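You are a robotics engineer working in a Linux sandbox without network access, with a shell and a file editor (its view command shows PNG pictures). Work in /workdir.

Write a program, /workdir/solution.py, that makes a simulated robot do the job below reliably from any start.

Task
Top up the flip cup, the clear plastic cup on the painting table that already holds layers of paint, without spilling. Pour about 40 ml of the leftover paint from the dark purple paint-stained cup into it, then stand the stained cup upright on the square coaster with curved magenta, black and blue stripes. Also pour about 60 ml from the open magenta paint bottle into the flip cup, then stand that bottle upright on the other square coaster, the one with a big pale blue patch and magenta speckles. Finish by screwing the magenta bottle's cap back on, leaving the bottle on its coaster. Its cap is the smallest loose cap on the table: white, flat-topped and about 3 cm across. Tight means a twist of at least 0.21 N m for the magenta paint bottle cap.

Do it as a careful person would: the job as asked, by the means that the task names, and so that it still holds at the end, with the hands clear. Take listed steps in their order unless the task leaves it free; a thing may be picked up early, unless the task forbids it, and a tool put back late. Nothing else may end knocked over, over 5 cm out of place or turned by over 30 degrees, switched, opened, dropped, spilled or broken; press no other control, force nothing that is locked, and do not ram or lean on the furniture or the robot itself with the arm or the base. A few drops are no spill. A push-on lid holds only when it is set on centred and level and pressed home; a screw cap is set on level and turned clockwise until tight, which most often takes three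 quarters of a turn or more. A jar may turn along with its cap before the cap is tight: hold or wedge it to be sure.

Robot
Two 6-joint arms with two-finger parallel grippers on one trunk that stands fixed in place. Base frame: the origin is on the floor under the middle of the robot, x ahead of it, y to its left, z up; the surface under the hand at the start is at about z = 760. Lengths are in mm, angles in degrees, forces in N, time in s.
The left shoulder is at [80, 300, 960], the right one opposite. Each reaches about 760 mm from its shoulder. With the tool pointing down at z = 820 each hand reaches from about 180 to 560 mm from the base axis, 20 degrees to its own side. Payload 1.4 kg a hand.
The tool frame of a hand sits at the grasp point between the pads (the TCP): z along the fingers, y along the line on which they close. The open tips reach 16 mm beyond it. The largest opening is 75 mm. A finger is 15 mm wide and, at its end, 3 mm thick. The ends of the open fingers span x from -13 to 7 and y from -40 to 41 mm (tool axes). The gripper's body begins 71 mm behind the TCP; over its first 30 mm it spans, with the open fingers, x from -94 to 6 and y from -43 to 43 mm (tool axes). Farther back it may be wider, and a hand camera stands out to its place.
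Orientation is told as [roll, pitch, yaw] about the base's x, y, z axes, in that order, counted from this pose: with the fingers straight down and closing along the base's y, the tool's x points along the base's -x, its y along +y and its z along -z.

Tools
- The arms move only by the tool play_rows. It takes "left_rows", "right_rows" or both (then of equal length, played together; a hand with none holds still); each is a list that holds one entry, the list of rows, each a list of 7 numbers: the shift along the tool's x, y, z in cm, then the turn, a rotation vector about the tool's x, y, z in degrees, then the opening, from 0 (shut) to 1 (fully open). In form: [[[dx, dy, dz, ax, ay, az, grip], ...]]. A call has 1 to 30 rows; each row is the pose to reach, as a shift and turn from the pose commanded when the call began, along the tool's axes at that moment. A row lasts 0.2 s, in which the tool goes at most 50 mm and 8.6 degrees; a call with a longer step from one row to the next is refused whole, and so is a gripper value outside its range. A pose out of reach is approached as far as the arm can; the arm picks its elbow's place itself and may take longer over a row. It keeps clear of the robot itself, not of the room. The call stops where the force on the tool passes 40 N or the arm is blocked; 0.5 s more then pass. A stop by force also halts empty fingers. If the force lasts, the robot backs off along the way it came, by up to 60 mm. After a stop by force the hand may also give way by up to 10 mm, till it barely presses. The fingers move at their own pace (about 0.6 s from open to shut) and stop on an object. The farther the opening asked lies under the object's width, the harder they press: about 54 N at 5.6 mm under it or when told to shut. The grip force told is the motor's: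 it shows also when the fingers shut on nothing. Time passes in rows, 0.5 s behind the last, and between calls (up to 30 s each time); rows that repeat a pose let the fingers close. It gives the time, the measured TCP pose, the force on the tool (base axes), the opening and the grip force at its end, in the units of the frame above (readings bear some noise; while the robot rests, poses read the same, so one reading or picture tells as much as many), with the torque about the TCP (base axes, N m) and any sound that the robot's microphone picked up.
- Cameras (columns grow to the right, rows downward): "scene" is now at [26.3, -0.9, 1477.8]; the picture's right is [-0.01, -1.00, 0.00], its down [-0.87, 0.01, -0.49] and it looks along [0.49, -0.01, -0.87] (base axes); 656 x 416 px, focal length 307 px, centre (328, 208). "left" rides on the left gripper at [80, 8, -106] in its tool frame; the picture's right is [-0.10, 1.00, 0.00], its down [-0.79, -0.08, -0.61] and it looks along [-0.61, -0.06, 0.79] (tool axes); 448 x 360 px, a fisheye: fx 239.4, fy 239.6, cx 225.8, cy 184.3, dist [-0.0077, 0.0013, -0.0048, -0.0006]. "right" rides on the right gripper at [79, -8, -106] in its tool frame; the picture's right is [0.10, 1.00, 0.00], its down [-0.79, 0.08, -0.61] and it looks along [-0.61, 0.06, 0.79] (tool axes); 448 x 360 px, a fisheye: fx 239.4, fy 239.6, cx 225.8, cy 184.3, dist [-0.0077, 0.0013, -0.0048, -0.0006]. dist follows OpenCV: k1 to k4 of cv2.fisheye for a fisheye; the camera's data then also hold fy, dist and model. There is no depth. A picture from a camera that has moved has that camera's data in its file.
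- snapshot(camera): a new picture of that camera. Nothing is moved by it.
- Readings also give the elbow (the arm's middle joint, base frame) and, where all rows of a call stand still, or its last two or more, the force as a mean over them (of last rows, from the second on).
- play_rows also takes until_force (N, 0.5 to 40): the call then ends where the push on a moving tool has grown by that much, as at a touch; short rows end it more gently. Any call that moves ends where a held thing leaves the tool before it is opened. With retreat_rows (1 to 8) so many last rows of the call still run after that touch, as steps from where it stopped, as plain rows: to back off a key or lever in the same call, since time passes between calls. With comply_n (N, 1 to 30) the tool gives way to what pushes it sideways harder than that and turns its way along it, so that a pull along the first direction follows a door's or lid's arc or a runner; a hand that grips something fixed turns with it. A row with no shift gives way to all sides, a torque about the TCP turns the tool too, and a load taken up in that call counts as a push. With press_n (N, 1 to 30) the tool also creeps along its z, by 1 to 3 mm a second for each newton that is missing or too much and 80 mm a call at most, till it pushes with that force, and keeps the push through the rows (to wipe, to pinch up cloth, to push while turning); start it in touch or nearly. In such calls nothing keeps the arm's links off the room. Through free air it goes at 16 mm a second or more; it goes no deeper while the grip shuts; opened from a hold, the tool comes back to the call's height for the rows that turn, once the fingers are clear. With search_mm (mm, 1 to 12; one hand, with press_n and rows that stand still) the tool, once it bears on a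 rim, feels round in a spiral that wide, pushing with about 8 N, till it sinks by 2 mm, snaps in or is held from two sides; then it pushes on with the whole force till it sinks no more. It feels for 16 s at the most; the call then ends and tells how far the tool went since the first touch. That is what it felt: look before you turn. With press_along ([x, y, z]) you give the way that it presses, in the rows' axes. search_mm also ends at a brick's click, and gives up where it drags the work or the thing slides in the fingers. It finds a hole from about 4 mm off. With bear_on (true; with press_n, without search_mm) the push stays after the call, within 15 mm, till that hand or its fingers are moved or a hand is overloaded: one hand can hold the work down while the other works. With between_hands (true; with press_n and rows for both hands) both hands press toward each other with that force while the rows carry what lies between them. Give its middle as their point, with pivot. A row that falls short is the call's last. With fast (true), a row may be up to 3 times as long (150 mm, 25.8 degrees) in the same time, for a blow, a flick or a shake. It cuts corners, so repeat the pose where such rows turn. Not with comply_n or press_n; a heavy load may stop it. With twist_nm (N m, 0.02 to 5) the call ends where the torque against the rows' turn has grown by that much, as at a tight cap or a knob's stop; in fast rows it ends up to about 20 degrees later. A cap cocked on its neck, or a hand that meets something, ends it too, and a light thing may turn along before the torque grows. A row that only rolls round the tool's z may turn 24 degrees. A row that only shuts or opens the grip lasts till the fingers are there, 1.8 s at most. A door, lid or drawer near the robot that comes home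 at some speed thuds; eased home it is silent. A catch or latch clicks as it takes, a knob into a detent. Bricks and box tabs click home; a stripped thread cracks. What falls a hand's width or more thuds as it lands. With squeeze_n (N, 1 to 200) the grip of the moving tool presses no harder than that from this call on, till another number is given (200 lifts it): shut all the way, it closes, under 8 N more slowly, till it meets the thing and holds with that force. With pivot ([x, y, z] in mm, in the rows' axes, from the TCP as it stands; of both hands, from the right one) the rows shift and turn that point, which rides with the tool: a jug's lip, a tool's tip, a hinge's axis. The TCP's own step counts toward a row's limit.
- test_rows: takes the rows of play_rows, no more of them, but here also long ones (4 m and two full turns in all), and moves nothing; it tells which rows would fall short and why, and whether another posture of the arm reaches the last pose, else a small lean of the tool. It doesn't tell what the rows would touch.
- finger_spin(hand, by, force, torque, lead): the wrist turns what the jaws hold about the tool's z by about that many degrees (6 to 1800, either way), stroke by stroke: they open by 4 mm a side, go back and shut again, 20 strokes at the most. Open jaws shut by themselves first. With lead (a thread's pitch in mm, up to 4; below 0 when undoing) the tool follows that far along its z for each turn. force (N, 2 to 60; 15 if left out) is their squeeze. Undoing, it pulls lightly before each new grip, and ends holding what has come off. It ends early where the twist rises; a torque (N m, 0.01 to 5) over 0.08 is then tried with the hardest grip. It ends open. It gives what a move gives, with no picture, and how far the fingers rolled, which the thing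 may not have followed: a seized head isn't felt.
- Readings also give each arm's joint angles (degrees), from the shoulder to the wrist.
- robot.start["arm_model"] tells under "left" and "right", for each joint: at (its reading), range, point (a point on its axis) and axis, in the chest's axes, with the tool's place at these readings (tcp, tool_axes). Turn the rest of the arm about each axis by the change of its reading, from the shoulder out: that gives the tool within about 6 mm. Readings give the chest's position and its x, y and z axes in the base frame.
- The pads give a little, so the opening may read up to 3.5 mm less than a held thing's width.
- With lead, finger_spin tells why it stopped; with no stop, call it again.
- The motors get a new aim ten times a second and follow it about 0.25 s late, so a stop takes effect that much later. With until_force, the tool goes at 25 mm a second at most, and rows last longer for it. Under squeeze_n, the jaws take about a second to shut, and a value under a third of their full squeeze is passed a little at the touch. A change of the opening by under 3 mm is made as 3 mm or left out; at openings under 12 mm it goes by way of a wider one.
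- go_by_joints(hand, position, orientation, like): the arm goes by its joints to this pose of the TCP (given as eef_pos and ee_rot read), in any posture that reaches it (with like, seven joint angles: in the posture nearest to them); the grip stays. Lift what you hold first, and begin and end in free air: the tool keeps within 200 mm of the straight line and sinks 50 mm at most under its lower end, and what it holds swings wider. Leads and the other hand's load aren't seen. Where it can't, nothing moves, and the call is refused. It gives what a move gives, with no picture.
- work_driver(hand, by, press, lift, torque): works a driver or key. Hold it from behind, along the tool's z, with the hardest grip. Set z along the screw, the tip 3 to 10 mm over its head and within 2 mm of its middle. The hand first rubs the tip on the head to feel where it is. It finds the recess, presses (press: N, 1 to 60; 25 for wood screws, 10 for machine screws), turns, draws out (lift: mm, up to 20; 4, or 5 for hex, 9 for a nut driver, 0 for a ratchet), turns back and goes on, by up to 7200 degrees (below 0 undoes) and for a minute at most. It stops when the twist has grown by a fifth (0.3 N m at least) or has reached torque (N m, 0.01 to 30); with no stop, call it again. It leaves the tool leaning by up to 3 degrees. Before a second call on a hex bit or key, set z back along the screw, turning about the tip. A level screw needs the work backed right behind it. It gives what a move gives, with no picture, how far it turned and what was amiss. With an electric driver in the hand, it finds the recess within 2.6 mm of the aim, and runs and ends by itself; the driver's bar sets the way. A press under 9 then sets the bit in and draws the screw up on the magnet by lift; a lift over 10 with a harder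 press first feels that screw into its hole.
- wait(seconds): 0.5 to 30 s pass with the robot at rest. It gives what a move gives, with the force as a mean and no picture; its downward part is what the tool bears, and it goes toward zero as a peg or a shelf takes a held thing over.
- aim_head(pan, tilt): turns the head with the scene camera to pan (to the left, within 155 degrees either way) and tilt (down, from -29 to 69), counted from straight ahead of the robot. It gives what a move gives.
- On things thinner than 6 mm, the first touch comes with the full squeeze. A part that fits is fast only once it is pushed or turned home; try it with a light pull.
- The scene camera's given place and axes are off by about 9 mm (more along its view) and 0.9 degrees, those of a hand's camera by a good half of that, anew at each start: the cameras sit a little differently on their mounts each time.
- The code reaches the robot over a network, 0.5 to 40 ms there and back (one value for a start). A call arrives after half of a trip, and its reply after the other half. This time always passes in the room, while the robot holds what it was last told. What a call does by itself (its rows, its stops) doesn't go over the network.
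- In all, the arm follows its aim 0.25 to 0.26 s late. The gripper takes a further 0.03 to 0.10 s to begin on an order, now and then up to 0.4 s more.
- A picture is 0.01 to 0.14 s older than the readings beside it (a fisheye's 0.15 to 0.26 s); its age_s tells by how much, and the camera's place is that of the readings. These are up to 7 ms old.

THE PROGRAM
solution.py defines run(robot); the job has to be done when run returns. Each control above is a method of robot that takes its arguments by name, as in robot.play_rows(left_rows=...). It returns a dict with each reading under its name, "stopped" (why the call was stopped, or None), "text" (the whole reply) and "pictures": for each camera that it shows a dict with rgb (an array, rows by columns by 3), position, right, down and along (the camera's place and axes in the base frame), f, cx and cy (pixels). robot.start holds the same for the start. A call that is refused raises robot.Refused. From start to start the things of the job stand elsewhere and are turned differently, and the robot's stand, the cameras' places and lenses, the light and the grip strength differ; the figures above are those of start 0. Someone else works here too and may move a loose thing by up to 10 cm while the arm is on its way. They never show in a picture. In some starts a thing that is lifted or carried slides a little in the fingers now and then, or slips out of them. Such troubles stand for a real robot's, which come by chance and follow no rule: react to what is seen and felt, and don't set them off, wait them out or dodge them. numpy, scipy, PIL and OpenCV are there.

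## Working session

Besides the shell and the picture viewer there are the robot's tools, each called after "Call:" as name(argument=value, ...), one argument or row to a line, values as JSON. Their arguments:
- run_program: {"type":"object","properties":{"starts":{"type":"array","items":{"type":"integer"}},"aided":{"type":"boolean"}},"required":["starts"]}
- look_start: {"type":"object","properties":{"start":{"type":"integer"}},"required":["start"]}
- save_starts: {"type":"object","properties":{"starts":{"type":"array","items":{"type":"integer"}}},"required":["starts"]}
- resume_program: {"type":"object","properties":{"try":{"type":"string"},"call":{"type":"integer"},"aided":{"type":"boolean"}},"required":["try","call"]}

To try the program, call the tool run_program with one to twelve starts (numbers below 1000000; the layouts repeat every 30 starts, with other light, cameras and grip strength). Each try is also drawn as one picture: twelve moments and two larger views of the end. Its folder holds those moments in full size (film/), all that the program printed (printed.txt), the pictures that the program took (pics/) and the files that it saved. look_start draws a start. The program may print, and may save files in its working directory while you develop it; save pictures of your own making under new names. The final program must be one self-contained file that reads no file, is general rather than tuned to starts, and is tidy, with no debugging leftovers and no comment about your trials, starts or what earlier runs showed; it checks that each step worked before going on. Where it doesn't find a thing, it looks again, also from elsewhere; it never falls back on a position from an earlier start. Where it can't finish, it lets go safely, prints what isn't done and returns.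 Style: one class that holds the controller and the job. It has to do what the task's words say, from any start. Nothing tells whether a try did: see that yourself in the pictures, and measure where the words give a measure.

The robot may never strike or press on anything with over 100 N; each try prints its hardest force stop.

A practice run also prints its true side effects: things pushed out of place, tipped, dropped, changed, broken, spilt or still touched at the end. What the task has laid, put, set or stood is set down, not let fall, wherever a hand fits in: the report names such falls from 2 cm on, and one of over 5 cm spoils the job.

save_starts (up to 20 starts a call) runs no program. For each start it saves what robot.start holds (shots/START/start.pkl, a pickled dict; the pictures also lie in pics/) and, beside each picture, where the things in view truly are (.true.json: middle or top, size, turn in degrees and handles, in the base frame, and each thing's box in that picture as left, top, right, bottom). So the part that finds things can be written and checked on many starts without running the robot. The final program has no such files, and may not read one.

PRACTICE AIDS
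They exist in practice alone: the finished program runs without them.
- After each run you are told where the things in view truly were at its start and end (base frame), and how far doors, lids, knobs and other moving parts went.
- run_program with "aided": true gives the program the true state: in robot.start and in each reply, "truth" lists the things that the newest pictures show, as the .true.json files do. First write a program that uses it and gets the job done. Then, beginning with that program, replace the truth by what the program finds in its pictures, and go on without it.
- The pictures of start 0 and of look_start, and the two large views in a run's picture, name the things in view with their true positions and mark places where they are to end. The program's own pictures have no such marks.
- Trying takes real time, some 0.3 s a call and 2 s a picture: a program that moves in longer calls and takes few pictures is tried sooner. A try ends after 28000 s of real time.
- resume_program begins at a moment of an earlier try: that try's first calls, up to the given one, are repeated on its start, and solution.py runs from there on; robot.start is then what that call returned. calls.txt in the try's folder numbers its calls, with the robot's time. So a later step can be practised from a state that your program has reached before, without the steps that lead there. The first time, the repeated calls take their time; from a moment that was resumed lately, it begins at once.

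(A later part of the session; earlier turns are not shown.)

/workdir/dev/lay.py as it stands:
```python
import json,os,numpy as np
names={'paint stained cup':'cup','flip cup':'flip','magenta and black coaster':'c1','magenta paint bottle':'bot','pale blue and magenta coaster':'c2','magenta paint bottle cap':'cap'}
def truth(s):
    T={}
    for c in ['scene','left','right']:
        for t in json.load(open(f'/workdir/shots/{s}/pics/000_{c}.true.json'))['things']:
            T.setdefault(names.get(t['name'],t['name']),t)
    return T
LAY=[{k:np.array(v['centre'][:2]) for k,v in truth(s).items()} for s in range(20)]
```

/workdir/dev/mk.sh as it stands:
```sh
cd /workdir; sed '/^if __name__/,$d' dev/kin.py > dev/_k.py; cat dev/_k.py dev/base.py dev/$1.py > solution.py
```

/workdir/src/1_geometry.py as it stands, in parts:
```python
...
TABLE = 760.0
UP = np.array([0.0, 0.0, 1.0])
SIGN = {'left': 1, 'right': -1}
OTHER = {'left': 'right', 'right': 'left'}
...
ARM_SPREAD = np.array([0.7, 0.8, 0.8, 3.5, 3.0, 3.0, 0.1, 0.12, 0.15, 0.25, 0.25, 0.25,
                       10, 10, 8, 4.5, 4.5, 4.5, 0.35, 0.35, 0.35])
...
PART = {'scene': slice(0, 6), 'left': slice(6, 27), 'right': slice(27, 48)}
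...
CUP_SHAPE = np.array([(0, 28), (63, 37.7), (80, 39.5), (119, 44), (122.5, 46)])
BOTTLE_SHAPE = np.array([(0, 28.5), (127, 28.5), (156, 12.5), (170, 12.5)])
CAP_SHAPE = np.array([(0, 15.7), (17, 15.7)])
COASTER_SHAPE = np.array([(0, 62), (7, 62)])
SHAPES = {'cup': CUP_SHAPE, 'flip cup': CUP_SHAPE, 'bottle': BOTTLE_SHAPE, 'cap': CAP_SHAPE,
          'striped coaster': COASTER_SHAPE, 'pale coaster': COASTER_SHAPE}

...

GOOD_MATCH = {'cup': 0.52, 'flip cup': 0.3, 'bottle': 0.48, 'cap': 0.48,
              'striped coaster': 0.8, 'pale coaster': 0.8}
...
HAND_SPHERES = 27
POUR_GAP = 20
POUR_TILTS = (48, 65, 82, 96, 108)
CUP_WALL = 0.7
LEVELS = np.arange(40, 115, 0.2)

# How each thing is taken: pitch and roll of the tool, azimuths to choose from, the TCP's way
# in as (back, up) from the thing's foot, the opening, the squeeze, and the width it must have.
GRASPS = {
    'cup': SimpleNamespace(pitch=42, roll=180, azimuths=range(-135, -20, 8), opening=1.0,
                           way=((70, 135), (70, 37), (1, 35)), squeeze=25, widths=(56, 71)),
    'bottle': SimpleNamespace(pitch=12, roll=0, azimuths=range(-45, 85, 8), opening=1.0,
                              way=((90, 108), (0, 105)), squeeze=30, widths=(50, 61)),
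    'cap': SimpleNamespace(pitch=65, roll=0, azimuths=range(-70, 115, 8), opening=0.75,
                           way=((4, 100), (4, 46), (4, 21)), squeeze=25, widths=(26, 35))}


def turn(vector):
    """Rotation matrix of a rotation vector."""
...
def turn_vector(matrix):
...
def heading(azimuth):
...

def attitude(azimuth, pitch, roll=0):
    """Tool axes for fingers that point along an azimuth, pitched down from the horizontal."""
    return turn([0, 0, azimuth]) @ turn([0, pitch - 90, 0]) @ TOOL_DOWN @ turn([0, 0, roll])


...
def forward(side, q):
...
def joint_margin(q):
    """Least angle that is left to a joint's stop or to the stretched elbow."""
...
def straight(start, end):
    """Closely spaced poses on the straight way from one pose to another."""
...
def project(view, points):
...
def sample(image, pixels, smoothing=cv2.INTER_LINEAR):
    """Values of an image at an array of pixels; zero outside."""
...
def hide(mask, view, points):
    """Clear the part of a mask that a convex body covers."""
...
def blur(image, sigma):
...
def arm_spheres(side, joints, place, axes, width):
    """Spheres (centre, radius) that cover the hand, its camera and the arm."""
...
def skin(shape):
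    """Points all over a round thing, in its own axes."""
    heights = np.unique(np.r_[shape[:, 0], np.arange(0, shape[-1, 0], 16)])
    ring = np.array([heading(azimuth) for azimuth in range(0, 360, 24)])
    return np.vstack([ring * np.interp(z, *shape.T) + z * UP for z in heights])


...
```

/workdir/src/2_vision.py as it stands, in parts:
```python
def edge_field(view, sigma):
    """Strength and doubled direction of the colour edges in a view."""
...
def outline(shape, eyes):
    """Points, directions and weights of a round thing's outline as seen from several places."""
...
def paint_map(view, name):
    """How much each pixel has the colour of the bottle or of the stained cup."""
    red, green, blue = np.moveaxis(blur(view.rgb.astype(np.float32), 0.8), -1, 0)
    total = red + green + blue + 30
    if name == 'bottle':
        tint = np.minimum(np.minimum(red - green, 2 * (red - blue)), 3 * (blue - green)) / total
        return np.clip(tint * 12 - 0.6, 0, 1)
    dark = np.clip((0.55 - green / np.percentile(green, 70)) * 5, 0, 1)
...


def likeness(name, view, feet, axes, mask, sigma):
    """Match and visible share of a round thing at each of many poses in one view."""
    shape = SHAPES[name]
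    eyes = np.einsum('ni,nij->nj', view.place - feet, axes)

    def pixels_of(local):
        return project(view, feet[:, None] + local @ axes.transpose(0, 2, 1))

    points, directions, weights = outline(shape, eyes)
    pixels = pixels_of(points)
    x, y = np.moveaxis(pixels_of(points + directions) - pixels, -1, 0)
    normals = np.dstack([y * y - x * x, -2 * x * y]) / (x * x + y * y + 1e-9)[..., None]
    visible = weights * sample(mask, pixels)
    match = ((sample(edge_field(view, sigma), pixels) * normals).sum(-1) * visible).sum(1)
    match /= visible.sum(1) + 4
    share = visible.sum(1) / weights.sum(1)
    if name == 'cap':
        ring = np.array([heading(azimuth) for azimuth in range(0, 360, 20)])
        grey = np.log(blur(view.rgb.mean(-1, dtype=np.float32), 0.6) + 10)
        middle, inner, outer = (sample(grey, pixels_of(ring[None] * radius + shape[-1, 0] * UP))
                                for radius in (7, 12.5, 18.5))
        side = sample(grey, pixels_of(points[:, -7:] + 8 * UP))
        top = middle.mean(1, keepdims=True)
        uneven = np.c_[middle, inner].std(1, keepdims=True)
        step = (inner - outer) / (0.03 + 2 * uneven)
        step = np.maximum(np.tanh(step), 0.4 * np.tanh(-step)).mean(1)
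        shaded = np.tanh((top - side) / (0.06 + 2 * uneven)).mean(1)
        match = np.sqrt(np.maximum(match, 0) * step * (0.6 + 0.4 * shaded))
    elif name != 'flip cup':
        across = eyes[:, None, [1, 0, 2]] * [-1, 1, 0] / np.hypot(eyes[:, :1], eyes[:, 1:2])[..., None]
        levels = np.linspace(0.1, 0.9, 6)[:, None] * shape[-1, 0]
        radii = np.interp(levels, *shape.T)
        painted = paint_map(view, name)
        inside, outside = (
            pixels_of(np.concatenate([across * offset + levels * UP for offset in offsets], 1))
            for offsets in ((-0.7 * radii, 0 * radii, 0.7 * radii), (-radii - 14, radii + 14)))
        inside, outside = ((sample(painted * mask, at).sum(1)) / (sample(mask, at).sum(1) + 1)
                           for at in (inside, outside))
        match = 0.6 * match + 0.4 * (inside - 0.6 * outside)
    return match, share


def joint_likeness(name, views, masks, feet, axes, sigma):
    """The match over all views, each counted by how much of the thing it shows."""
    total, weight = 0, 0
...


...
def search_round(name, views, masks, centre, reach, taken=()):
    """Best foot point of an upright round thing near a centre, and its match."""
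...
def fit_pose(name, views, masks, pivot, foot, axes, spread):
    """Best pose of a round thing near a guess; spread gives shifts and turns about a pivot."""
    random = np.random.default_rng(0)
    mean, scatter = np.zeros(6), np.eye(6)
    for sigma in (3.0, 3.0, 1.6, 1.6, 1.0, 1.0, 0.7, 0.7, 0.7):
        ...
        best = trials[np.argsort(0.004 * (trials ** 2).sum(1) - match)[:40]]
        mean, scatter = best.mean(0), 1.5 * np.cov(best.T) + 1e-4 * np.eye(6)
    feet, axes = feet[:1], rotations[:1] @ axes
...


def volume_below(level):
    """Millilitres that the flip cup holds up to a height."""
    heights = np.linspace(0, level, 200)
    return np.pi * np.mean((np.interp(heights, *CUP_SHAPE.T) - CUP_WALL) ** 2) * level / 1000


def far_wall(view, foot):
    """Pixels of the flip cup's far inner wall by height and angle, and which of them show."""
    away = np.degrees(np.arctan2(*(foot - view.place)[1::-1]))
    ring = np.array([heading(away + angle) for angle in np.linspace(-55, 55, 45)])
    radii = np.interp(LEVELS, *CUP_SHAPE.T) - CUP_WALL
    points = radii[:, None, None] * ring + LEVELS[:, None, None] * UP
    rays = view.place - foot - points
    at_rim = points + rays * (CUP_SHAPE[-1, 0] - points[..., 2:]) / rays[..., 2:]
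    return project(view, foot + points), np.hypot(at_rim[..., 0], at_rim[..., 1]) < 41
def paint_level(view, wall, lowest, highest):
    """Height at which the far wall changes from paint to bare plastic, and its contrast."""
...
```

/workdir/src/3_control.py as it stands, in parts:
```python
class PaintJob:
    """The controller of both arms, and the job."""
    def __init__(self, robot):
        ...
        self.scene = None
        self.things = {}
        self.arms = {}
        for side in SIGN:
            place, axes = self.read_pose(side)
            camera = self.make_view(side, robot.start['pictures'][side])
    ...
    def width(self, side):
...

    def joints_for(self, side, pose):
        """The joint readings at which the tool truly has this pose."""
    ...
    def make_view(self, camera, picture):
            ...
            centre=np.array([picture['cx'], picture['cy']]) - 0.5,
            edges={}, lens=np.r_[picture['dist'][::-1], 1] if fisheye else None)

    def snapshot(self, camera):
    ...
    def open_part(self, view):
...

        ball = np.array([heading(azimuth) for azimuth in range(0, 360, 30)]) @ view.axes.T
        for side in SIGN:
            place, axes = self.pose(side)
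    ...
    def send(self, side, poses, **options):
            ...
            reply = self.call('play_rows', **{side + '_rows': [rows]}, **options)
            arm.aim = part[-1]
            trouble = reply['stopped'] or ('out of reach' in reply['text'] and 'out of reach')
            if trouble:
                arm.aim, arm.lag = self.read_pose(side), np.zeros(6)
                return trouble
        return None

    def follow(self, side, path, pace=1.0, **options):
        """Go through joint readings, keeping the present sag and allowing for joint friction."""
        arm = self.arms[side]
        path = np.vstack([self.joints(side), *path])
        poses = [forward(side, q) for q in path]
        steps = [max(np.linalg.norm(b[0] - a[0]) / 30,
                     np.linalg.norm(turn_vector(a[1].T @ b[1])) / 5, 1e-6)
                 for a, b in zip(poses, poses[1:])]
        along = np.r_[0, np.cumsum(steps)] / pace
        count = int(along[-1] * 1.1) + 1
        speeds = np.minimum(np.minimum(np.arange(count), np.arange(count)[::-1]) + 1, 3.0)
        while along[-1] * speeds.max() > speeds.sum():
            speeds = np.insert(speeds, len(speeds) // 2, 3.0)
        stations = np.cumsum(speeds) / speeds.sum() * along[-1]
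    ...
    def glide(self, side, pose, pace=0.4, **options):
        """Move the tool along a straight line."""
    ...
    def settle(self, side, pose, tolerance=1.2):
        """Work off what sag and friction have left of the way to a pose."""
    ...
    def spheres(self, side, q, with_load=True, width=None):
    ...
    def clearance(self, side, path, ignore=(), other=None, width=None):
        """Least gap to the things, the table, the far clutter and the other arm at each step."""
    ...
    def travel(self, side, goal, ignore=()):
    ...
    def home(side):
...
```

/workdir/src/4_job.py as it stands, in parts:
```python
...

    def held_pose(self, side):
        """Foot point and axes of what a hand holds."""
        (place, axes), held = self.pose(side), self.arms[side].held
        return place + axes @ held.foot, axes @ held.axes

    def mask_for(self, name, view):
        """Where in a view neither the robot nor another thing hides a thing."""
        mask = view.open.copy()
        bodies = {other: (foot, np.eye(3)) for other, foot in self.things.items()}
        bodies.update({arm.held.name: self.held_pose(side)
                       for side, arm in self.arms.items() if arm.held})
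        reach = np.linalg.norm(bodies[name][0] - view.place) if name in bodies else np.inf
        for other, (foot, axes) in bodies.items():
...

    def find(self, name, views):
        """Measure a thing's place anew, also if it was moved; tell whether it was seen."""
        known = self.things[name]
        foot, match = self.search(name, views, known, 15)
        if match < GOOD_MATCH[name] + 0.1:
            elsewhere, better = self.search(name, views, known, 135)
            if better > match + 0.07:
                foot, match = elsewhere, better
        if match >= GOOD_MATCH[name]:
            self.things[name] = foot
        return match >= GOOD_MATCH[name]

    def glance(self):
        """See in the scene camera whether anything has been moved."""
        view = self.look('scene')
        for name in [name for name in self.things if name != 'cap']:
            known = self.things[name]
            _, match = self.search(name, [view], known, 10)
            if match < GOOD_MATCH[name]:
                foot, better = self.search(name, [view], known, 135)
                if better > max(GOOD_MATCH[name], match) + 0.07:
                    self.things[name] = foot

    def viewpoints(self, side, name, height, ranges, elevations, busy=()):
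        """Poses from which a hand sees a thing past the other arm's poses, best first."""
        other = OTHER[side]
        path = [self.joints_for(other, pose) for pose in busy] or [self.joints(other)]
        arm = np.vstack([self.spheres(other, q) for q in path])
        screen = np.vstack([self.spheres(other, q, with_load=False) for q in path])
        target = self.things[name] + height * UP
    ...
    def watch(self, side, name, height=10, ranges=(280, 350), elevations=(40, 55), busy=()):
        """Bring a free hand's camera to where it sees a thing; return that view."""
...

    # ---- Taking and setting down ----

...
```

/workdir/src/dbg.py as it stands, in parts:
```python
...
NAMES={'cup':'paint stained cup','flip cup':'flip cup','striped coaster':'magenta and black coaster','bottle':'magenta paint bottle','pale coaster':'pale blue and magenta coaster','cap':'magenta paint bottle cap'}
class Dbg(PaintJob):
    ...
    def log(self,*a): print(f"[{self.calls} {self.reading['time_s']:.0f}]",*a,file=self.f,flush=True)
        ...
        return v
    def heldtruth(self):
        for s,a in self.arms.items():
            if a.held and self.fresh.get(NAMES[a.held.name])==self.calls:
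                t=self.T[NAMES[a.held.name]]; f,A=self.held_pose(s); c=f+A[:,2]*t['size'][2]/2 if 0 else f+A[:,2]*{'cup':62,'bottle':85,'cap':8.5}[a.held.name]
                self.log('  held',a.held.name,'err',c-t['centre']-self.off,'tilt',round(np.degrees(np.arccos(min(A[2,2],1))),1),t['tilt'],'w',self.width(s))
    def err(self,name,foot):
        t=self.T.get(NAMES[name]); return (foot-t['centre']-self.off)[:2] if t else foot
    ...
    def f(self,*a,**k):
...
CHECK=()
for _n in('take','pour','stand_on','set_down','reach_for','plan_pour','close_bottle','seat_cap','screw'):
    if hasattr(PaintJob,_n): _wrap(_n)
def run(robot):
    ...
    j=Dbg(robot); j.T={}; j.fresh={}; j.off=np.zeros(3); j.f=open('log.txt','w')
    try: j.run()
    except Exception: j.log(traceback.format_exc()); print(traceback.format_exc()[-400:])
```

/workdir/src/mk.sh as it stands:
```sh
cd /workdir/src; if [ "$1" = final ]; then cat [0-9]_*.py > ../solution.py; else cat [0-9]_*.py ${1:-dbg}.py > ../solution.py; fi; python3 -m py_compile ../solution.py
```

```bash
cd /workdir/src && python3 - <<'E'
s=open('1_geometry.py').read()
s=s.replace("""BOTTLE_SHAPE = np.array([(0, 28.5), (127, 28.5), (156, 12.5), (170, 12.5)])
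""","""FLIP_SHAPE = np.array([(0, 28), (63, 37.7), (80, 39.5), (119, 44), (121.5, 47)])
BOTTLE_SHAPE = np.array([(0, 28.5), (127, 28.5), (156, 12.5), (170, 12.5)])
SHOULDER, MOUTH = BOTTLE_SHAPE[1, 0], BOTTLE_SHAPE[-1, 0]
""")
s=s.replace("""SHAPES = {'cup': CUP_SHAPE, 'flip cup': CUP_SHAPE, 'bottle': BOTTLE_SHAPE, 'cap': CAP_SHAPE,
""","""SHAPES = {'cup': CUP_SHAPE, 'flip cup': FLIP_SHAPE, 'bottle': BOTTLE_SHAPE,
          'neck': BOTTLE_SHAPE[1:] - [SHOULDER, 0], 'cap': CAP_SHAPE,
""")
s=s.replace("""{'cup': 0.52, 'flip cup': 0.3, 'bottle': 0.48, 'cap': 0.48,""","""{'cup': 0.52, 'flip cup': 0.33, 'bottle': 0.48, 'neck': 0.4, 'cap': 0.48,""")
s=s.replace("""LEVELS = np.arange(40, 115, 0.2)
""","""LEVELS = np.arange(40, 115, 0.2)
USUAL_LEVEL = 58.0
TIGHTENING_TWIST = 0.3
""")
s=s.replace("""    'cap': SimpleNamespace(pitch=65, roll=0, azimuths=range(-70, 115, 8), opening=0.75,
                           way=((4, 100), (4, 46), (4, 21)), squeeze=25, widths=(26, 35))}
""","""    'cap': SimpleNamespace(pitch=65, roll=0, azimuths=range(-70, 115, 8), opening=0.75,
                           way=((4, 100), (4, 46), (4, 21)), squeeze=30, widths=(26, 35))}
STEADYING_GRASP = SimpleNamespace(pitch=20, roll=0, azimuths=range(-135, 30, 8), opening=1.0,
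                                  way=((85, 85), (4, 68)), squeeze=40, widths=(50, 61))
""")
s=s.replace('''def attitude(''','''def ring(count):
    return np.array([heading(360 * k / count) for k in range(count)])


def attitude(''',1)
s=s.replace("""    ring = np.array([heading(azimuth) for azimuth in range(0, 360, 24)])
    return np.vstack([ring * np.interp(z, *shape.T) + z * UP for z in heights])""","""    return np.vstack([ring(15) * np.interp(z, *shape.T) + z * UP for z in heights])""")
open('1_geometry.py','w').write(s)

s=open('2_vision.py').read()
a=s.index('def likeness('); b=s.index('def joint_likeness(')
s=s[:a]+'''def likeness(name, view, feet, axes, mask, sigma):
    """Match and visible share of a round thing at each of many poses in one view."""
    shape = SHAPES[name]
    height, radius = shape[-1]
    eyes = np.einsum('ni,nij->nj', view.place - feet, axes)
    toward = eyes[:, None] * [1, 1, 0] / np.hypot(eyes[:, :1], eyes[:, 1:2])[..., None]
    circle = ring(24)[None]

    def pixels_of(local):
        return project(view, feet[:, None] + local @ axes.transpose(0, 2, 1))

    def mean_of(values, pixels, weights=1, slack=1):
        visible = weights * sample(mask, pixels)
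        return (values * visible).sum(1) / (visible.sum(1) + slack)

    def edges_along(points, directions, weights=1):
        pixels = pixels_of(points)
        x, y = np.moveaxis(pixels_of(points + directions) - pixels, -1, 0)
        normals = np.dstack([y * y - x * x, -2 * x * y]) / (x * x + y * y + 1e-9)[..., None]
        return mean_of((sample(edge_field(view, sigma), pixels) * normals).sum(-1), pixels, weights, 4)

    def across(*offsets):
        levels = np.linspace(0.1, 0.9, 6)[:, None] * height
        return pixels_of(np.concatenate(
            [np.cross(UP, toward) * (share * np.interp(levels, *shape.T) + extra) + levels * UP
             for share, extra in offsets], 1))

    points, directions, weights = outline(shape, eyes)
    match = edges_along(points, directions, weights)
    grey = np.log(blur(view.rgb.mean(-1, dtype=np.float32), 0.6 * sigma) + 15)
    if name == 'cap':
        middle, inner, outer = (sample(grey, pixels_of(circle * r + height * UP))
                                for r in (7, 12.5, 18.5))
        side = sample(grey, pixels_of(points[:, -7:] + 8 * UP))
        uneven = np.c_[middle, inner].std(1, keepdims=True)
        step = (inner - outer) / (0.03 + 2 * uneven)
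        step = np.maximum(np.tanh(step), 0.4 * np.tanh(-step)).mean(1)
        shaded = np.tanh((middle.mean(1, keepdims=True) - side) / (0.06 + 2 * uneven)).mean(1)
        match = np.sqrt(np.maximum(match, 0) * step * (0.6 + 0.4 * shaded))
    elif name == 'flip cup':
        paint = circle * (np.interp(view.level, *shape.T) - CUP_WALL) + view.level * UP
        rim, wall = pixels_of(circle * radius + height * UP), across((-0.6, 0), (0.6, 0))
        outward = rim - rim.mean(1, keepdims=True)
        outward *= (1.5 + sigma) / (np.linalg.norm(outward, axis=-1, keepdims=True) + 1e-9)
        ridge = 2 * sample(grey, rim) - sample(grey, rim + outward) - sample(grey, rim - outward)
        dark = np.clip((np.percentile(grey, 70) - 0.7 - sample(grey, wall)) * 5, 0, 1)
        match = (0.6 * match + 0.25 * edges_along(paint, np.cross(UP, circle))
                 + 0.2 * mean_of(np.tanh(10 * ridge), rim) - 0.4 * mean_of(dark, wall))
    else:
        painted = paint_map(view, name)
        inside, outside = across((-0.7, 0), (0, 0), (0.7, 0)), across((-1, -14), (1, 14))
        match = (0.6 * match + 0.4 * mean_of(sample(painted, inside), inside)
                 - 0.24 * mean_of(sample(painted, outside), outside))
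    return match, (weights * sample(mask, pixels_of(points))).sum(1) / weights.sum(1)


'''+s[b:]
s=s.replace("    if name == 'bottle':\n        tint","    if name != 'cup':\n        tint")
s=s.replace("    ring = np.array([heading(away + angle)","    arc = np.array([heading(away + angle)").replace("radii[:, None, None] * ring +","radii[:, None, None] * arc +")
s=s.replace("(np.interp(heights, *CUP_SHAPE.T)","(np.interp(heights, *FLIP_SHAPE.T)").replace("np.interp(LEVELS, *CUP_SHAPE.T)","np.interp(LEVELS, *FLIP_SHAPE.T)").replace("rays * (CUP_SHAPE[-1, 0]","rays * (FLIP_SHAPE[-1, 0]")
s=s.replace("mean, scatter = np.zeros(6), np.eye(6)","mean, scatter = np.zeros(len(spread)), np.eye(len(spread))").replace("1e-4 * np.eye(6)","1e-4 * np.eye(len(spread))")
open('2_vision.py','w').write(s)

s=open('3_control.py').read()
s=s.replace("""        self.things = {}
""","""        self.things = {}
        self.level = USUAL_LEVEL
        self.wanted = {}
""")
s=s.replace("edges={}, lens=","level=self.level, edges={}, lens=")
s=s.replace("""
        ball = np.array([heading(azimuth) for azimuth in range(0, 360, 30)]) @ view.axes.T""","""        ball = ring(12) @ view.axes.T""")
s=s.replace("""            arm.aim = part[-1]
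            trouble = reply['stopped'] or ('out of reach' in reply['text'] and 'out of reach')
            if trouble:
                arm.aim, arm.lag = self.read_pose(side), np.zeros(6)
                return trouble
        return None
""","""            arm.aim = part[-1]
            trouble = reply['stopped'] or ('out of reach' in reply['text'] and 'out of reach')
            if trouble:
                arm.aim, arm.lag = self.read_pose(side), np.zeros(6)
            self.check_grip(side, trouble)
            if trouble:
                return trouble
        return None

    def check_grip(self, side, trouble):
        \"\"\"Give up the present step if the fingers have lost what they held.\"\"\"
        arm = self.arms[side]
        if arm.held and arm.grip == 0:
            if trouble:
                self.call('wait', seconds=1.0)
            if self.width(side) < GRASPS[arm.held.name].widths[0] - 6:
                name = arm.held.name
                self.things[name], arm.held = np.r_[self.held_pose(side)[0][:2], TABLE], None
                raise RuntimeError(f'the {name} slipped out of the fingers')
""")
s=s.replace("""    def joints_for(self""","""    def held_pose(self, side):
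        \"\"\"Foot point and axes of what a hand holds.\"\"\"
        (place, axes), held = self.pose(side), self.arms[side].held
        return place + axes @ held.foot, axes @ held.axes

    def tool_pose(self, side, foot, axes):
        \"\"\"The tool's pose that gives the held thing this foot point and these axes.\"\"\"
        held = self.arms[side].held
        tool = axes @ held.axes.T
        return foot - tool @ held.foot, tool

    def joints_for(self""",1)
open('3_control.py','w').write(s+'\n')
s=open('4_job.py').read()
a=s.index("    def held_pose"); b=s.index("    def mask_for")
s=s[:a]+s[b:]
open('4_find.py','w').write(s[:s.index("    # ---- Taking and setting")].rstrip()+'\n')
E
mv 4_job.py /tmp/4_job_old.py
python3 - <<'E'
s=open('/workdir/src/4_find.py').read()
a=s.index("    def find("); b=s.index("    def glance(")
s=s[:a]+'''    def find(self, name, views):
        """Measure a thing's place anew, also if it was moved; tell whether it was seen."""
        known = self.things[name]
        foot, match = self.search(name, views, known, 15)
        if match < GOOD_MATCH[name] + 0.1:
            if all(view.camera in SIGN for view in views):
                views = views + [self.look('scene')]
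            joint = self.search(name, views, known, 15)
            elsewhere, better = self.search(name, views, known, 135)
            if better > joint[1] + 0.07:
                foot, match = elsewhere, better
            elif joint[1] > match:
                foot, match = joint
        if match >= GOOD_MATCH[name]:
            self.things[name] = foot
        return match >= GOOD_MATCH[name]

    def check_hold(self, side, views):
        """Measure how far the held thing has slid and turned between the fingers."""
        held, (place, axes) = self.arms[side].held, self.pose(side)
        spread = np.zeros((3, 6))
        spread[0, :3], spread[1, :3], spread[2, 3:] = 4 * axes[:, 0], 4 * axes[:, 2], 5 * axes[:, 1]
        masks = [self.mask_for(held.name, view) for view in views]
        foot, lean, match = fit_pose(held.name, views, masks, place, *self.held_pose(side), spread)
        if match >= GOOD_MATCH[held.name]:
            held.foot, held.axes = axes.T @ (foot - place), axes.T @ lean
        return match

'''+s[b:]
open('/workdir/src/4_find.py','w').write(s)
E
cat > 5_handle.py <<'E'

    # ---- Taking and setting down ----

    @staticmethod
    def way_in(grasp, foot, azimuth):
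        axes = attitude(azimuth, grasp.pitch, grasp.roll)
        return [(foot - back * heading(azimuth) + up * UP, axes) for back, up in grasp.way]

    def grasp_merit(self, side, name, grasp, azimuth):
        way = self.way_in(grasp, self.things[name], azimuth)
        return (self.merit(side, way, ignore=[name], width=75 * grasp.opening)
                - abs(azimuth - np.mean(grasp.azimuths)) / 1000)

    def reach_for(self, side, name, grasp, azimuth):
        """Go in on a thing, looking on the way, and grip it; back out if that fails."""
        planned = self.things[name]
        self.arms[side].grip = grasp.opening
        self.travel(side, self.way_in(grasp, planned, azimuth)[0])
        for stage in range(len(grasp.way)):
            pose = self.way_in(grasp, self.things[name], azimuth)[stage]
            if self.glide(side, pose, 0.35):
                break
            self.settle(side, pose)
            if stage < len(grasp.way) - 1:
                seen = self.find(name, [self.look(side)])
                if (stage == 0 and not seen) or np.linalg.norm(self.things[name] - planned) > 14:
                    break
        else:
            self.set_grip(side, 0.0, squeeze_n=grasp.squeeze)
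            if grasp.widths[0] < self.width(side) < grasp.widths[1]:
                return True
            self.set_grip(side, grasp.opening)
        for pose in self.way_in(grasp, planned, azimuth)[:stage][::-1]:
            self.glide(side, pose)
        return False

    def grip(self, side, name, grasp, extra_merit=lambda azimuth: 0):
        """Find a thing where it stands and shut the fingers on it; return their azimuth."""
        for _ in range(4):
            self.glance()
            self.watch(side, name)
            merits = {azimuth: self.grasp_merit(side, name, grasp, azimuth)
                      for azimuth in grasp.azimuths}
            possible = [azimuth for azimuth in merits if merits[azimuth] > -8]
            if not possible:
                raise RuntimeError(f'the {name} is out of reach')
            azimuth = max(possible, key=lambda azimuth: merits[azimuth] + extra_merit(azimuth))
            if self.reach_for(side, name, grasp, azimuth):
                return azimuth
        raise RuntimeError(f'the {name} could not be gripped')

    def take(self, side, name):
        """Grip a thing and lift it, unless the hand holds it already."""
        arm = self.arms[side]
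        if arm.held:
            return
        azimuth = self.grip(side, name, GRASPS[name])
        place, axes = self.pose(side)
        origin = self.things.pop(name)
        arm.held = SimpleNamespace(
            name=name, origin=origin, azimuth=azimuth, skin=skin(SHAPES[name]),
            foot=axes.T @ (origin - place) * [1, 0, 1], axes=axes.T @ turn([0, 0, azimuth]))
        self.glide(side, (place + 70 * UP, axes))
        self.settle(side, (place + 70 * UP, axes), 4)

    def set_down(self, side, foot, azimuth):
        """Lower the held thing till it stands, let go and draw back."""
        arm, facing = self.arms[side], turn([0, 0, azimuth])
        name = arm.held.name
        near = self.tool_pose(side, foot + 14 * UP, facing)
        self.glide(side, near)
        self.settle(side, near, 2)
        for _ in range(9):
            height = self.held_pose(side)[0][2]
            self.glide(side, self.tool_pose(side, np.r_[foot[:2], height - 5], facing), 0.15)
            if self.held_pose(side)[0][2] > height - 2 and height < foot[2] + 8:
                break
        self.relax(side)
        self.things[name], arm.held = np.r_[self.held_pose(side)[0][:2], foot[2]], None
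        self.release(side)

    def relax(self, side):
        """Bring the command back to where the tool is, so that it presses on nothing."""
        arm = self.arms[side]
        self.send(side, [pose for step in straight(arm.aim, self.read_pose(side))
                         for pose in (step, step)])
        arm.lag = np.zeros(6)

    def release(self, side):
        """Open the fingers and draw them back from what stands between them."""
        self.set_grip(side, 1.0)
        self.glide(side, self.drawn_back(self.pose(side)), 0.35)

    @staticmethod
    def drawn_back(pose):
        place, axes = pose
        if axes[2, 2] < -0.85:
            return place + 45 * UP, axes
        return place - 70 * axes[:, 2] * [1, 1, 0] / np.hypot(*axes[:2, 2]) + 8 * UP, axes

    def stand_on(self, side, name, coaster):
        """Stand a thing on a coaster, watched by the other hand."""
        watcher, azimuths = OTHER[side], GRASPS[name].azimuths

        def top():
            return self.things[coaster] + COASTER_SHAPE[-1, 0] * UP

        def poses(azimuth):
            place, axes = self.tool_pose(side, top(), turn([0, 0, azimuth]))
            return [(place + 45 * UP, axes), (place, axes), self.drawn_back((place, axes))]

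        self.take(side, name)
        self.glance()
        for _ in range(4):
            planned = self.things[coaster]
            azimuth = max(azimuths, key=lambda azimuth: self.merit(
                side, poses(azimuth), ignore=[coaster], other=(), width=75)
                - abs(azimuth - np.mean(azimuths)) / 1000)
            self.watch(watcher, coaster, busy=poses(azimuth) + [self.pose(side)])
            if np.linalg.norm(self.things[coaster] - planned) > 15:
                continue
            self.travel(side, poses(azimuth)[0])
            view = self.look(watcher)
            self.check_hold(side, [view, self.look(side)])
            self.find(coaster, [view])
            if np.linalg.norm(self.things[coaster] - planned) < 15:
                break
        else:
            raise RuntimeError(f'the {coaster} does not stay in place')
        self.set_down(side, top(), azimuth)
        if not self.stands_on(name, coaster, [self.look(watcher), self.look('scene')]):
            raise RuntimeError(f'the {name} is not seen standing on the {coaster}')
        self.go_home()

    def stands_on(self, name, coaster, views):
        return (self.find(name, views)
                and np.linalg.norm((self.things[name] - self.things[coaster])[:2]) < 22)

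    def go_home(self):
        """Take the empty hands out of the way, the higher one first."""
        for side in sorted(SIGN, key=lambda side: -self.pose(side)[0][2]):
            away = np.linalg.norm(self.pose(side)[0] - self.home(side)[0])
            if not self.arms[side].held and away > 30:
                self.travel(side, self.home(side))
E
cat > 6_pour.py <<'E'

    # ---- Pouring ----

    def pour_pose(self, side, way, tilt, rise=0):
        """The tool's pose that tilts the held thing with its lip over the flip cup, just clear."""
        held, flip = self.arms[side].held, self.things['flip cup']
        azimuth, toward = way
        height, radius = SHAPES[held.name][-1]
        lean = turn(np.cross(UP, heading(toward)) * tilt)
        axes = lean @ turn([0, 0, azimuth])
        foot = flip - 6 * heading(toward) - lean @ (radius * heading(toward) + height * UP)
        place, tool = self.tool_pose(side, foot, axes)
        hand = arm_spheres(side, np.zeros((4, 3)), place, tool, self.width(side))[:HAND_SPHERES]
        body = np.vstack([hand, np.c_[foot + held.skin @ axes.T, np.zeros(len(held.skin))]])
        aside = np.hypot(*(body[:, :2] - flip[:2]).T) - FLIP_SHAPE[-1, 1] - body[:, 3]
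        below = body[:, 3] + POUR_GAP - np.maximum(aside - 8, 0) * 1.2 - (body[:, 2] - flip[2])
        return place + (FLIP_SHAPE[-1, 0] + below.max() + rise) * UP, tool

    def pour_poses(self, side, way):
        return ([self.pour_pose(side, way, POUR_TILTS[0], 40)]
                + [self.pour_pose(side, way, tilt) for tilt in POUR_TILTS])

    def plan_pour(self, side):
        """Azimuth of the fingers and direction of a low pour from the hand's own side."""
        held, choices = self.arms[side].held, []
        lip = held.foot + held.axes[:, 2] * SHAPES[held.name][-1, 0]
        for azimuth, aside in itertools.product(range(-150, 101, 10), (45, 60, 75, 90)):
            for way in ((azimuth, azimuth - aside), (azimuth, azimuth + aside)):
                across = -SIGN[side] * heading(way[1])[1]
                if across < 0:
                    continue
                poses = self.pour_poses(side, way)
                merit = self.merit(side, poses, ignore=['flip cup'], other=())
                fall = (poses[3][0] + poses[3][1] @ lip)[2] - TABLE - FLIP_SHAPE[-1, 0]
                choices.append((merit - fall / 300 + across / 5, merit, way))
        _, merit, way = max(choices)
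        if merit < 0:
            raise RuntimeError('the flip cup is out of reach')
        return way

    def approach_flip_cup(self, side):
        """Bring the watching hand and the paint to the flip cup; return the way to pour."""
        watcher = OTHER[side]
        self.glance()
        for _ in range(4):
            planned = self.things['flip cup']
            way = self.plan_pour(side)
            poses = self.pour_poses(side, way)
            self.watch(watcher, 'flip cup', 70, (270, 310, 360), (50, 58), poses + [self.pose(side)])
            if np.linalg.norm(self.things['flip cup'] - planned) > 15:
                continue
            self.travel(side, poses[0])
            view = self.look(watcher)
            self.check_hold(side, [view, self.look(side)])
            if self.find('flip cup', [view]) and np.linalg.norm(self.things['flip cup'] - planned) < 15:
                return way, view
        raise RuntimeError('the flip cup cannot be kept in view')

    def pour(self, side, name, amount):
        """Pour an amount into the flip cup while the other hand watches the level."""
        watcher = OTHER[side]
        self.take(side, name)
        way, view = self.approach_flip_cup(side)
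        wall = far_wall(view, self.things['flip cup'])
        self.level = paint_level(view, wall, self.level - 6, self.level + 6)[0]
        wanted = self.wanted.setdefault(name, volume_below(self.level) + amount)

        def missing():
            view = self.snapshot(watcher)
            self.level = paint_level(view, wall, self.level - 2, self.level + 8)[0]
            self.note(view, tilt, self.level, amount - wanted + volume_below(self.level))
            return wanted - volume_below(self.level)

        tilt = POUR_TILTS[0]
        self.glide(side, self.pour_pose(side, way, tilt))
        self.settle(side, self.pour_pose(side, way, tilt), 3)
        history = [(self.reading['time_s'], missing())]
        for _ in range(150):
            (then, before), (now, left) = history[max(len(history) - 3, 0)], history[-1]
            rate = max(before - left, 0) / max(now - then, 0.5)
            if left < 1.3 * rate + 1:
                break
            if rate > 2.0:
                self.call('wait', seconds=0.5)
            elif tilt >= POUR_TILTS[-1]:
                break
            else:
                tilt += 2.0 if history[0][1] - left < 3 else 1.0
                self.glide(side, self.pour_pose(side, way, tilt))
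            left = missing()
            history.append((self.reading['time_s'], left))
        self.follow(side, [self.joints_for(side, self.pour_pose(side, way, angle))
                           for angle in np.linspace(tilt, POUR_TILTS[0], 12)])
        for _ in range(3):
            self.call('wait', seconds=1.5)
            missing()
        self.glide(side, self.pour_poses(side, way)[0])
        self.go_home()

    def note(self, *values):
        pass
E
cat > 7_cap.py <<'E'

    # ---- The cap ----

    def cap_pose(self, foot, azimuth):
        return self.tool_pose('right', foot, turn([0, 0, azimuth]))

    def cap_azimuth(self):
        x, y, _ = self.held_pose('right')[1][:, 0]
        return np.degrees(np.arctan2(y, x))

    def plan_strokes(self, holder):
        """Merit, start and end of the best stroke on the cap beside the left arm's spheres."""
        mouth = self.things['bottle'] + MOUTH * UP
        azimuths = np.arange(-40, 116, 8)
        merits = [self.merit('right', [self.cap_pose(mouth + rise * UP, azimuth) for rise in (-11, 25)],
                             20, ignore=['bottle'], other=holder + [0, 0, 0, -12], width=44)
                  for azimuth in azimuths]
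        return max((min(merits[k:k + count + 1]) + count / 20, azimuths[k + count], azimuths[k])
                   for count in range(4, 11) for k in range(len(azimuths) - count))

    def steady_bottle(self):
        """Hold the bottle on its coaster with the left hand, leaving room for the right."""
        def room(azimuth):
            pose = self.way_in(STEADYING_GRASP, self.things['bottle'], azimuth)[-1]
            return self.plan_strokes(self.spheres('left', self.joints_for('left', pose), width=57))[0]

        if self.arms['left'].grip > 0:
            self.grip('left', 'bottle', STEADYING_GRASP, room)
            self.relax('left')

    def find_mouth(self):
        """Middle of the bottle's mouth, as the right hand sees it past the cap."""
        view = self.look('right')
        self.check_hold('right', [view])
        mask = self.mask_for('bottle', view)
        foot, axes = self.held_pose('right')
        hide(mask, view, foot + skin(CAP_SHAPE) * 1.1 @ axes.T)
        neck, match = search_round('neck', [view], [mask], self.things['bottle'] + SHOULDER * UP, 10)
        if match >= GOOD_MATCH['neck']:
            self.things['bottle'] = neck - SHOULDER * UP
        return self.things['bottle'] + MOUTH * UP

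    def seat_cap(self, azimuth):
        """Set the cap level on the neck and press till it has sunk onto the thread."""
        arm = self.arms['right']
        mouth = self.things['bottle'] + MOUTH * UP
        self.travel('right', self.cap_pose(mouth + 30 * UP, azimuth))
        for _ in range(4):
            for rise in (22, 8, 3):
                if rise != 22:
                    mouth = self.find_mouth()
                self.glide('right', self.cap_pose(mouth + rise * UP, azimuth), 0.25)
                self.settle('right', self.cap_pose(mouth + rise * UP, azimuth))
            self.send('right', [arm.aim] * 5, press_n=6, search_mm=5,
                      press_along=(arm.aim[1].T @ -UP).tolist())
            self.relax('right')
            foot = self.held_pose('right')[0]
            if foot[2] < mouth[2] - 5.5 and np.linalg.norm((foot - mouth)[:2]) < 8:
                return foot
            self.glide('right', self.cap_pose(foot + 15 * UP, azimuth), 0.25)
        raise RuntimeError('the cap does not go onto the neck')

    def swivel(self, foot, azimuth, **options):
        """Turn the right hand about the bottle's axis; return the angle and any stop."""
        start = self.cap_azimuth()
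        path = [self.joints_for('right', self.cap_pose(foot, angle))
                for angle in np.linspace(start, azimuth, int(abs(azimuth - start) / 4) + 2)[1:]]
        stopped = self.follow('right', path, 0.9, **options)
        return start - self.cap_azimuth(), stopped

    def screw(self, foot, start, end):
        """Turn the cap clockwise, stroke by stroke, till the twist stops it twice in one place."""
        total, stops = 0, 0
        for _ in range(20):
            turned, stopped = self.swivel(foot, end, twist_nm=TIGHTENING_TWIST)
            total += turned
            if stopped and 'torque' in stopped:
                stops = stops + 1 if turned < 12 else 1
            else:
                stops = 0
            if stops == 3:
                return total
            self.relax('right')
            self.set_grip('right', 0.58)
            self.swivel(foot, start)
            self.settle('right', self.cap_pose(foot, start), 2)
            self.set_grip('right', 0.0, squeeze_n=GRASPS['cap'].squeeze)
        raise RuntimeError('the cap does not get tight')

    def close_bottle(self):
        """Screw the cap on with the right hand while the left one holds the bottle."""
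        self.take('right', 'cap')
        self.travel('right', self.home('right'))
        self.steady_bottle()
        _, start, end = self.plan_strokes(self.spheres('left', self.joints('left')))
        foot = self.seat_cap(start)
        self.screw(foot, start, end)
        self.arms['right'].held = None
        for side in ('right', 'left'):
            self.relax(side)
            self.release(side)
            self.travel(side, self.home(side))
E
cat > 8_job.py <<'E'

    # ---- The job ----

    def recover(self):
        """Open the empty hands and take them out of the way."""
        for side, arm in self.arms.items():
            if not arm.held and arm.grip == 0:
                self.release(side)
        self.go_home()

    def run(self):
        steps = [
            ('finding the things', self.survey),
            ('pouring from the stained cup', lambda: self.pour('left', 'cup', 40)),
            ('standing the cup on its coaster', lambda: self.stand_on('left', 'cup', 'striped coaster')),
            ('pouring from the bottle', lambda: self.pour('right', 'bottle', 60)),
            ('standing the bottle on its coaster', lambda: self.stand_on('right', 'bottle', 'pale coaster')),
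            ('screwing the cap on', self.close_bottle)]
        for index, (text, step) in enumerate(steps):
            for attempt in range(3):
                try:
                    if attempt:
                        self.recover()
                    step()
                    break
                except (RuntimeError, self.robot.Refused) as trouble:
                    print(f'Trouble in {text}: {trouble}')
            else:
                print('Not done:', '; '.join(text for text, _ in steps[index:]))
                return
        print('The job is done.')


def run(robot):
    PaintJob(robot).run()
E
cat > ../dev/fake.py <<'E'
from sv import *
from lay import LAY
import traceback
KEY={'cup':'cup','flip cup':'flip','striped coaster':'c1','bottle':'bot','pale coaster':'c2','cap':'cap'}
class Fake(PaintJob):
    def __init__(s,things,cal):
        s.reading={'time_s':0,'left_gripper_width':75,'right_gripper_width':75}; s.calibration=cal; s.things=things; s.level=58; s.wanted={}; s.notes=[]; s.gap=(99,''); s.rows=0
        s.arms={k:SimpleNamespace(aim=s.home(k),lag=np.zeros(6),grip=1.,held=None,mount=(np.array([80,8*SIGN[k],-106.]),None)) for k in SIGN}
        s.q={k:s.joints_for(k,s.home(k)) for k in SIGN}; s.stage=''
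    def mount(s,side,c): return s.arms[side].mount
    def joints(s,k): return s.q[k]
    def read_pose(s,k): return forward(k,s.q[k])
    def call(s,*a,**k): return {}
    def send(s,side,poses,**o):
        if 'search_mm' in o: p,a=s.pose(side); s.q[side]=s.joints_for(side,(p-14*UP,a))
    def follow(s,side,path,pace=1,**o):
        m=joint_margin(path)
        if m<0.3: s.notes.append(f'{s.stage}:limit{m:.0f}')
        s.q[side]=np.array(path[-1]); s.rows+=len(path)
        if s.arms[side].grip>0: s.reading[side+'_gripper_width']=75*s.arms[side].grip
    def relax(s,side): pass
    def set_grip(s,side,o,**k):
        s.arms[side].grip=o; p=s.pose(side)[0]
        if o: s.reading[side+'_gripper_width']=75*o
        else:
            n=s.arms[side].held.name if s.arms[side].held else min(('cup','bottle','cap'),key=lambda n:np.linalg.norm((s.things.get(n,p+999)-p)[:2])); s.reading[side+'_gripper_width']={'cup':64,'bottle':56,'cap':31}[n]
    def look(s,c): return None
    def find(s,n,v): return True
    def glance(s): pass
    def check_hold(s,*a): pass
    def find_mouth(s): return s.things['bottle']+MOUTH*UP
    def search(s,n,*a): s.notes.append(f'{s.stage}:noview {n}'); return s.things[n],1
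    def route(s,side,goal,ignore=()):
        p=super().route(side,goal,ignore)
        if p is not None:
            g=s.clearance(side,p).min()
            if g<s.gap[0]: s.gap=(round(g),s.stage+' '+side)
        return p
    def set_down(s,side,foot,az):
        s.glide(side,s.tool_pose(side,foot,turn([0,0,az]))); n=s.arms[side].held.name; s.notes.append(f'down {az}'); s.things[n]=foot; s.arms[side].held=None; s.release(side)
    def reach_for(s,side,n,g,az): s.notes.append(f'{n} {az}/{s.grasp_merit(side,n,g,az):.1f}'); return super().reach_for(side,n,g,az)
    def pour(s,side,name,amount):
        s.take(side,name); way,_=s.approach_flip_cup(side); P=s.pour_poses(side,way); w=OTHER[side]; p,a=s.pose(w); c=p+a@s.arms[w].mount[0]-s.things['flip cup']-70*UP
        s.notes.append(f'way{way}/{s.merit(side,P,ignore=["flip cup"]):.1f} cam{np.linalg.norm(c):.0f},{np.degrees(np.arctan2(c[1],c[0])):.0f}')
        s.go_home()
    def screw(s,foot,a,b):
        s.notes.append(f'stroke {a},{b}/{s.plan_strokes(s.spheres("left",s.joints("left")))[0]:.1f}'); s.swivel(foot,b); s.swivel(foot,a-8); return 270
def layout(i,seed=0,move=0):
    r=np.random.default_rng(seed*100+i); T={k:np.r_[LAY[i][v],760.] for k,v in KEY.items()}
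    cal=np.zeros(48)
    if seed:
        for k in SIGN: cal[PART[k]][:15]=r.normal(size=15)*ARM_SPREAD[:15]*np.r_[[.8]*12,.5,.5,.5]
    if move:
        rad={'cup':47,'flip cup':47,'striped coaster':65,'pale coaster':65,'bottle':30,'cap':16}
        for _ in range(999):
            n=r.choice(list(T)); f=T[n]+heading(r.uniform(0,360))*r.uniform(50,100)
            if 290<f[0]<max(T[n][0],610) and all(np.linalg.norm(f-T[k])>rad[n]+rad[k]+15 for k in T if k!=n): T[n]=f; break
    return T,cal
def trial(a):
    j=Fake(*layout(*a)); t=time.process_time()
    try:
        for j.stage,f in (('p1',lambda:j.pour('left','cup',40)),('s1',lambda:j.stand_on('left','cup','striped coaster')),('p2',lambda:j.pour('right','bottle',60)),('s2',lambda:j.stand_on('right','bottle','pale coaster')),('cap',j.close_bottle)): f()
    except RuntimeError as e: j.notes.append(f'FAIL {j.stage} {e} L{[f.name+str(f.lineno) for f in traceback.extract_tb(e.__traceback__)][2:-1]}')
    return f'{a} gap{j.gap} '+' | '.join(j.notes)+f' {time.process_time()-t:.0f}s'
if __name__=='__main__':
    import multiprocessing as mp
    for r in mp.Pool(2).imap(trial,eval(sys.argv[1])): print(r,flush=True)
E
cd ../dev && OMP_NUM_THREADS=1 OPENBLAS_NUM_THREADS=1 python3 fake.py '[(i,) for i in range(20)]'
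```

```text
(0,) gap(23, 'cap right') cup -79/0.7 | way(-80, -155)/0.7 cam310,-135 | down -79 | bottle 35/1.0 | way(20, 80)/1.0 cam360,105 | down 19 | cap 18/0.8 | bottle -87/0.9 | stroke 80,0/1.1 3s
(1,) gap(18, 'cap right') cup -79/0.7 | way(-80, -155)/0.7 cam310,-135 | down -79 | bottle 27/1.0 | way(10, 85)/1.0 cam360,105 | down 19 | cap 18/0.8 | bottle -31/0.9 | stroke 88,8/1.1 3s
(2,) gap(18, 'cap right') cup -87/0.7 | way(-90, -165)/0.8 cam360,-150 | down -95 | bottle 43/1.0 | way(50, 95)/1.0 cam270,90 | down 11 | cap 18/0.8 | bottle -15/0.9 | stroke 104,24/1.1 4s
(3,) gap(19, 'cap right') cup -79/0.7 | way(-80, -125)/0.7 cam270,-90 | down -79 | bottle 51/1.0 | way(50, 95)/1.0 cam270,90 | down 3 | cap 18/0.8 | bottle -63/0.9 | stroke 72,-8/1.2 4s
(4,) gap(19, 'cap right') cup -79/0.7 | way(-70, -145)/0.7 cam360,-135 | down -79 | bottle 19/1.0 | way(10, 85)/1.0 cam310,105 | down 19 | cap 18/0.8 | bottle -7/0.8 | stroke 72,-8/1.1 3s
(5,) gap(19, 'cap right') cup -87/0.7 | way(-90, -135)/0.9 cam360,-120 | down -79 | bottle 51/1.0 | way(50, 95)/1.0 cam270,90 | down 3 | cap 18/0.8 | bottle -31/0.9 | stroke 104,24/1.2 4s
(6,) gap(-3, 'p2 right') cup -87/0.7 | way(-80, -155)/0.6 cam310,-135 | down -87 | bottle 19/0.6 | way(40, 85)/1.0 cam310,90 | down 19 | cap 18/0.8 | bottle -23/0.9 | stroke 88,8/1.1 3s
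(7,) gap(24, 'p1 left') cup -79/0.7 | FAIL p1 the flip cup is out of reach L['pour43', 'approach_flip_cup1217'] 0s
(8,) gap(-2, 'p2 right') cup -79/0.7 | way(-80, -140)/0.7 cam270,-105 | down -95 | bottle 19/0.6 | way(50, 95)/1.0 cam310,90 | down -5 | cap 82/0.7 | bottle -47/0.9 | stroke 88,8/1.2 4s
(9,) gap(-3, 'p2 right') cup -79/0.7 | way(-70, -130)/0.5 cam310,-105 | down -87 | bottle 19/0.6 | way(20, 80)/1.0 cam360,105 | down 19 | cap 90/0.7 | bottle -39/0.9 | stroke 72,-8/1.1 3s
(10,) gap(19, 'cap right') cup -79/0.7 | way(-90, -135)/0.9 cam360,-120 | down -79 | bottle 35/1.0 | way(50, 95)/1.0 cam270,90 | down 19 | cap 18/0.8 | bottle -23/0.9 | stroke 104,24/1.1 4s
(11,) gap(13, 'p2 right') cup -79/0.7 | way(-80, -155)/0.8 cam310,-135 | down -87 | bottle 3/0.8 | way(30, 90)/1.0 cam360,105 | down -5 | cap 18/0.7 | bottle -47/0.9 | stroke 88,8/1.2 4s
(12,) gap(-2, 'p2 right') cup -71/0.7 | way(-70, -130)/0.6 cam360,-105 | down -79 | bottle 19/0.6 | way(10, 85)/1.0 cam360,105 | down 19 | cap 18/0.8 | bottle -39/0.9 | stroke 80,0/1.1 3s
(13,) gap(18, 'cap right') cup -79/0.7 | way(-90, -150)/1.0 cam310,-135 | down -87 | bottle 3/1.0 | way(50, 95)/1.0 cam310,120 | down 11 | cap 18/0.8 | bottle -15/0.9 | stroke 104,24/1.1 4s
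(14,) gap(18, 'cap right') cup -87/0.7 | way(-80, -125)/0.9 cam360,-120 | down -103 | bottle 27/1.0 | way(50, 95)/1.0 cam270,90 | down -5 | cap 26/0.7 | bottle -7/0.8 | stroke 104,24/1.1 4s
(15,) gap(18, 'cap right') cup -71/0.7 | way(-80, -125)/1.0 cam360,-120 | down -79 | bottle 51/1.0 | way(50, 95)/1.0 cam270,90 | down 19 | cap 18/0.8 | bottle -7/0.8 | stroke 112,32/1.1 4s
(16,) gap(17, 'cap right') cup -79/0.7 | way(-70, -115)/0.9 cam360,-165 | down -79 | bottle 35/1.0 | way(20, 95)/1.0 cam270,105 | down 19 | cap 18/0.8 | bottle -7/0.8 | stroke 104,24/1.1 4s
(17,) gap(11, 'p2 right') cup -87/0.7 | way(-80, -155)/0.8 cam310,-135 | down -79 | bottle 3/0.8 | way(20, 80)/1.0 cam360,105 | down 19 | cap 18/0.8 | bottle -55/0.9 | stroke 80,0/1.2 4s
(18,) gap(19, 'cap right') cup -87/0.7 | way(-80, -125)/1.0 cam360,-120 | down -87 | bottle 27/1.0 | way(50, 95)/1.0 cam270,90 | down -5 | cap 18/0.8 | bottle -55/0.9 | stroke 80,0/1.2 4s
(19,) gap(18, 's2 right') cup -79/0.7 | way(-80, -125)/0.8 cam360,-105 | down -87 | bottle 27/1.0 | way(50, 95)/1.0 cam270,90 | down 11 | cap 18/0.8 | bottle -23/0.9 | stroke 104,24/1.1 5s
```

```bash
cd /workdir/src && python3 - <<'E'
s=open('dbg.py').read()
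s=s.replace("    def err(self","""    def check_hold(self,side,views):
        h=self.arms[side].held; f,A=h.foot.copy(),h.axes.copy(); m=super().check_hold(side,views)
        self.log('  hold',h.name,'match',round(float(m),2),'dfoot',h.foot-f,'rot',turn_vector(h.axes@A.T)); self.heldtruth(True); return m
    def find_mouth(self):
        b=self.things['bottle'].copy(); m=super().find_mouth(); self.log('  mouth',m,self.things['bottle']-b,self.err('bottle',m)); return m
    def swivel(self,foot,az,**k):
        r=super().swivel(foot,az,**k); self.log('  swivel',az,round(r[0],1),bool(r[1]),self.held_pose('right')[0]-foot,self.reading['right_wrist_force'],self.reading['right_ft_torque'],self.width('right')); return r
    def err(self""",1)
s=s.replace("def heldtruth(self):","def heldtruth(self,force=False):").replace("self.fresh.get(NAMES[a.held.name])==self.calls:","self.fresh.get(NAMES[a.held.name],-9)>=self.calls-(2 if force else 0):")
s=s.replace("    try: j.run()","    import builtins; globals()['print']=lambda *a,**k:(builtins.print(*a,**k),k or j.log('PRINT',*a))\n    try: j.run()")
s=s.replace("'screw')","'screw','plan_pour','steady_bottle','release')").replace("'reach_for','plan_pour',","'reach_for',")
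open('dbg.py','w').write(s)
E
sh mk.sh; cd ../dev; python3 -c "
from lay import LAY
print(LAY[7])"
```

```text
{'cup': array([505., 165.]), 'flip': array([ 587., -106.]), 'c1': array([324.,  38.]), 'bot': array([ 519., -247.]), 'c2': array([458., -78.]), 'cap': array([ 420., -210.]), 'toothpick': array([677., 155.]), 'plastic riser': array([718., 376.]), 'purple coated stir stick': array([ 700., -450.]), 'clean stir stick': array([ 696., -480.]), 'orange stained stir stick': array([668., -44.])}
```

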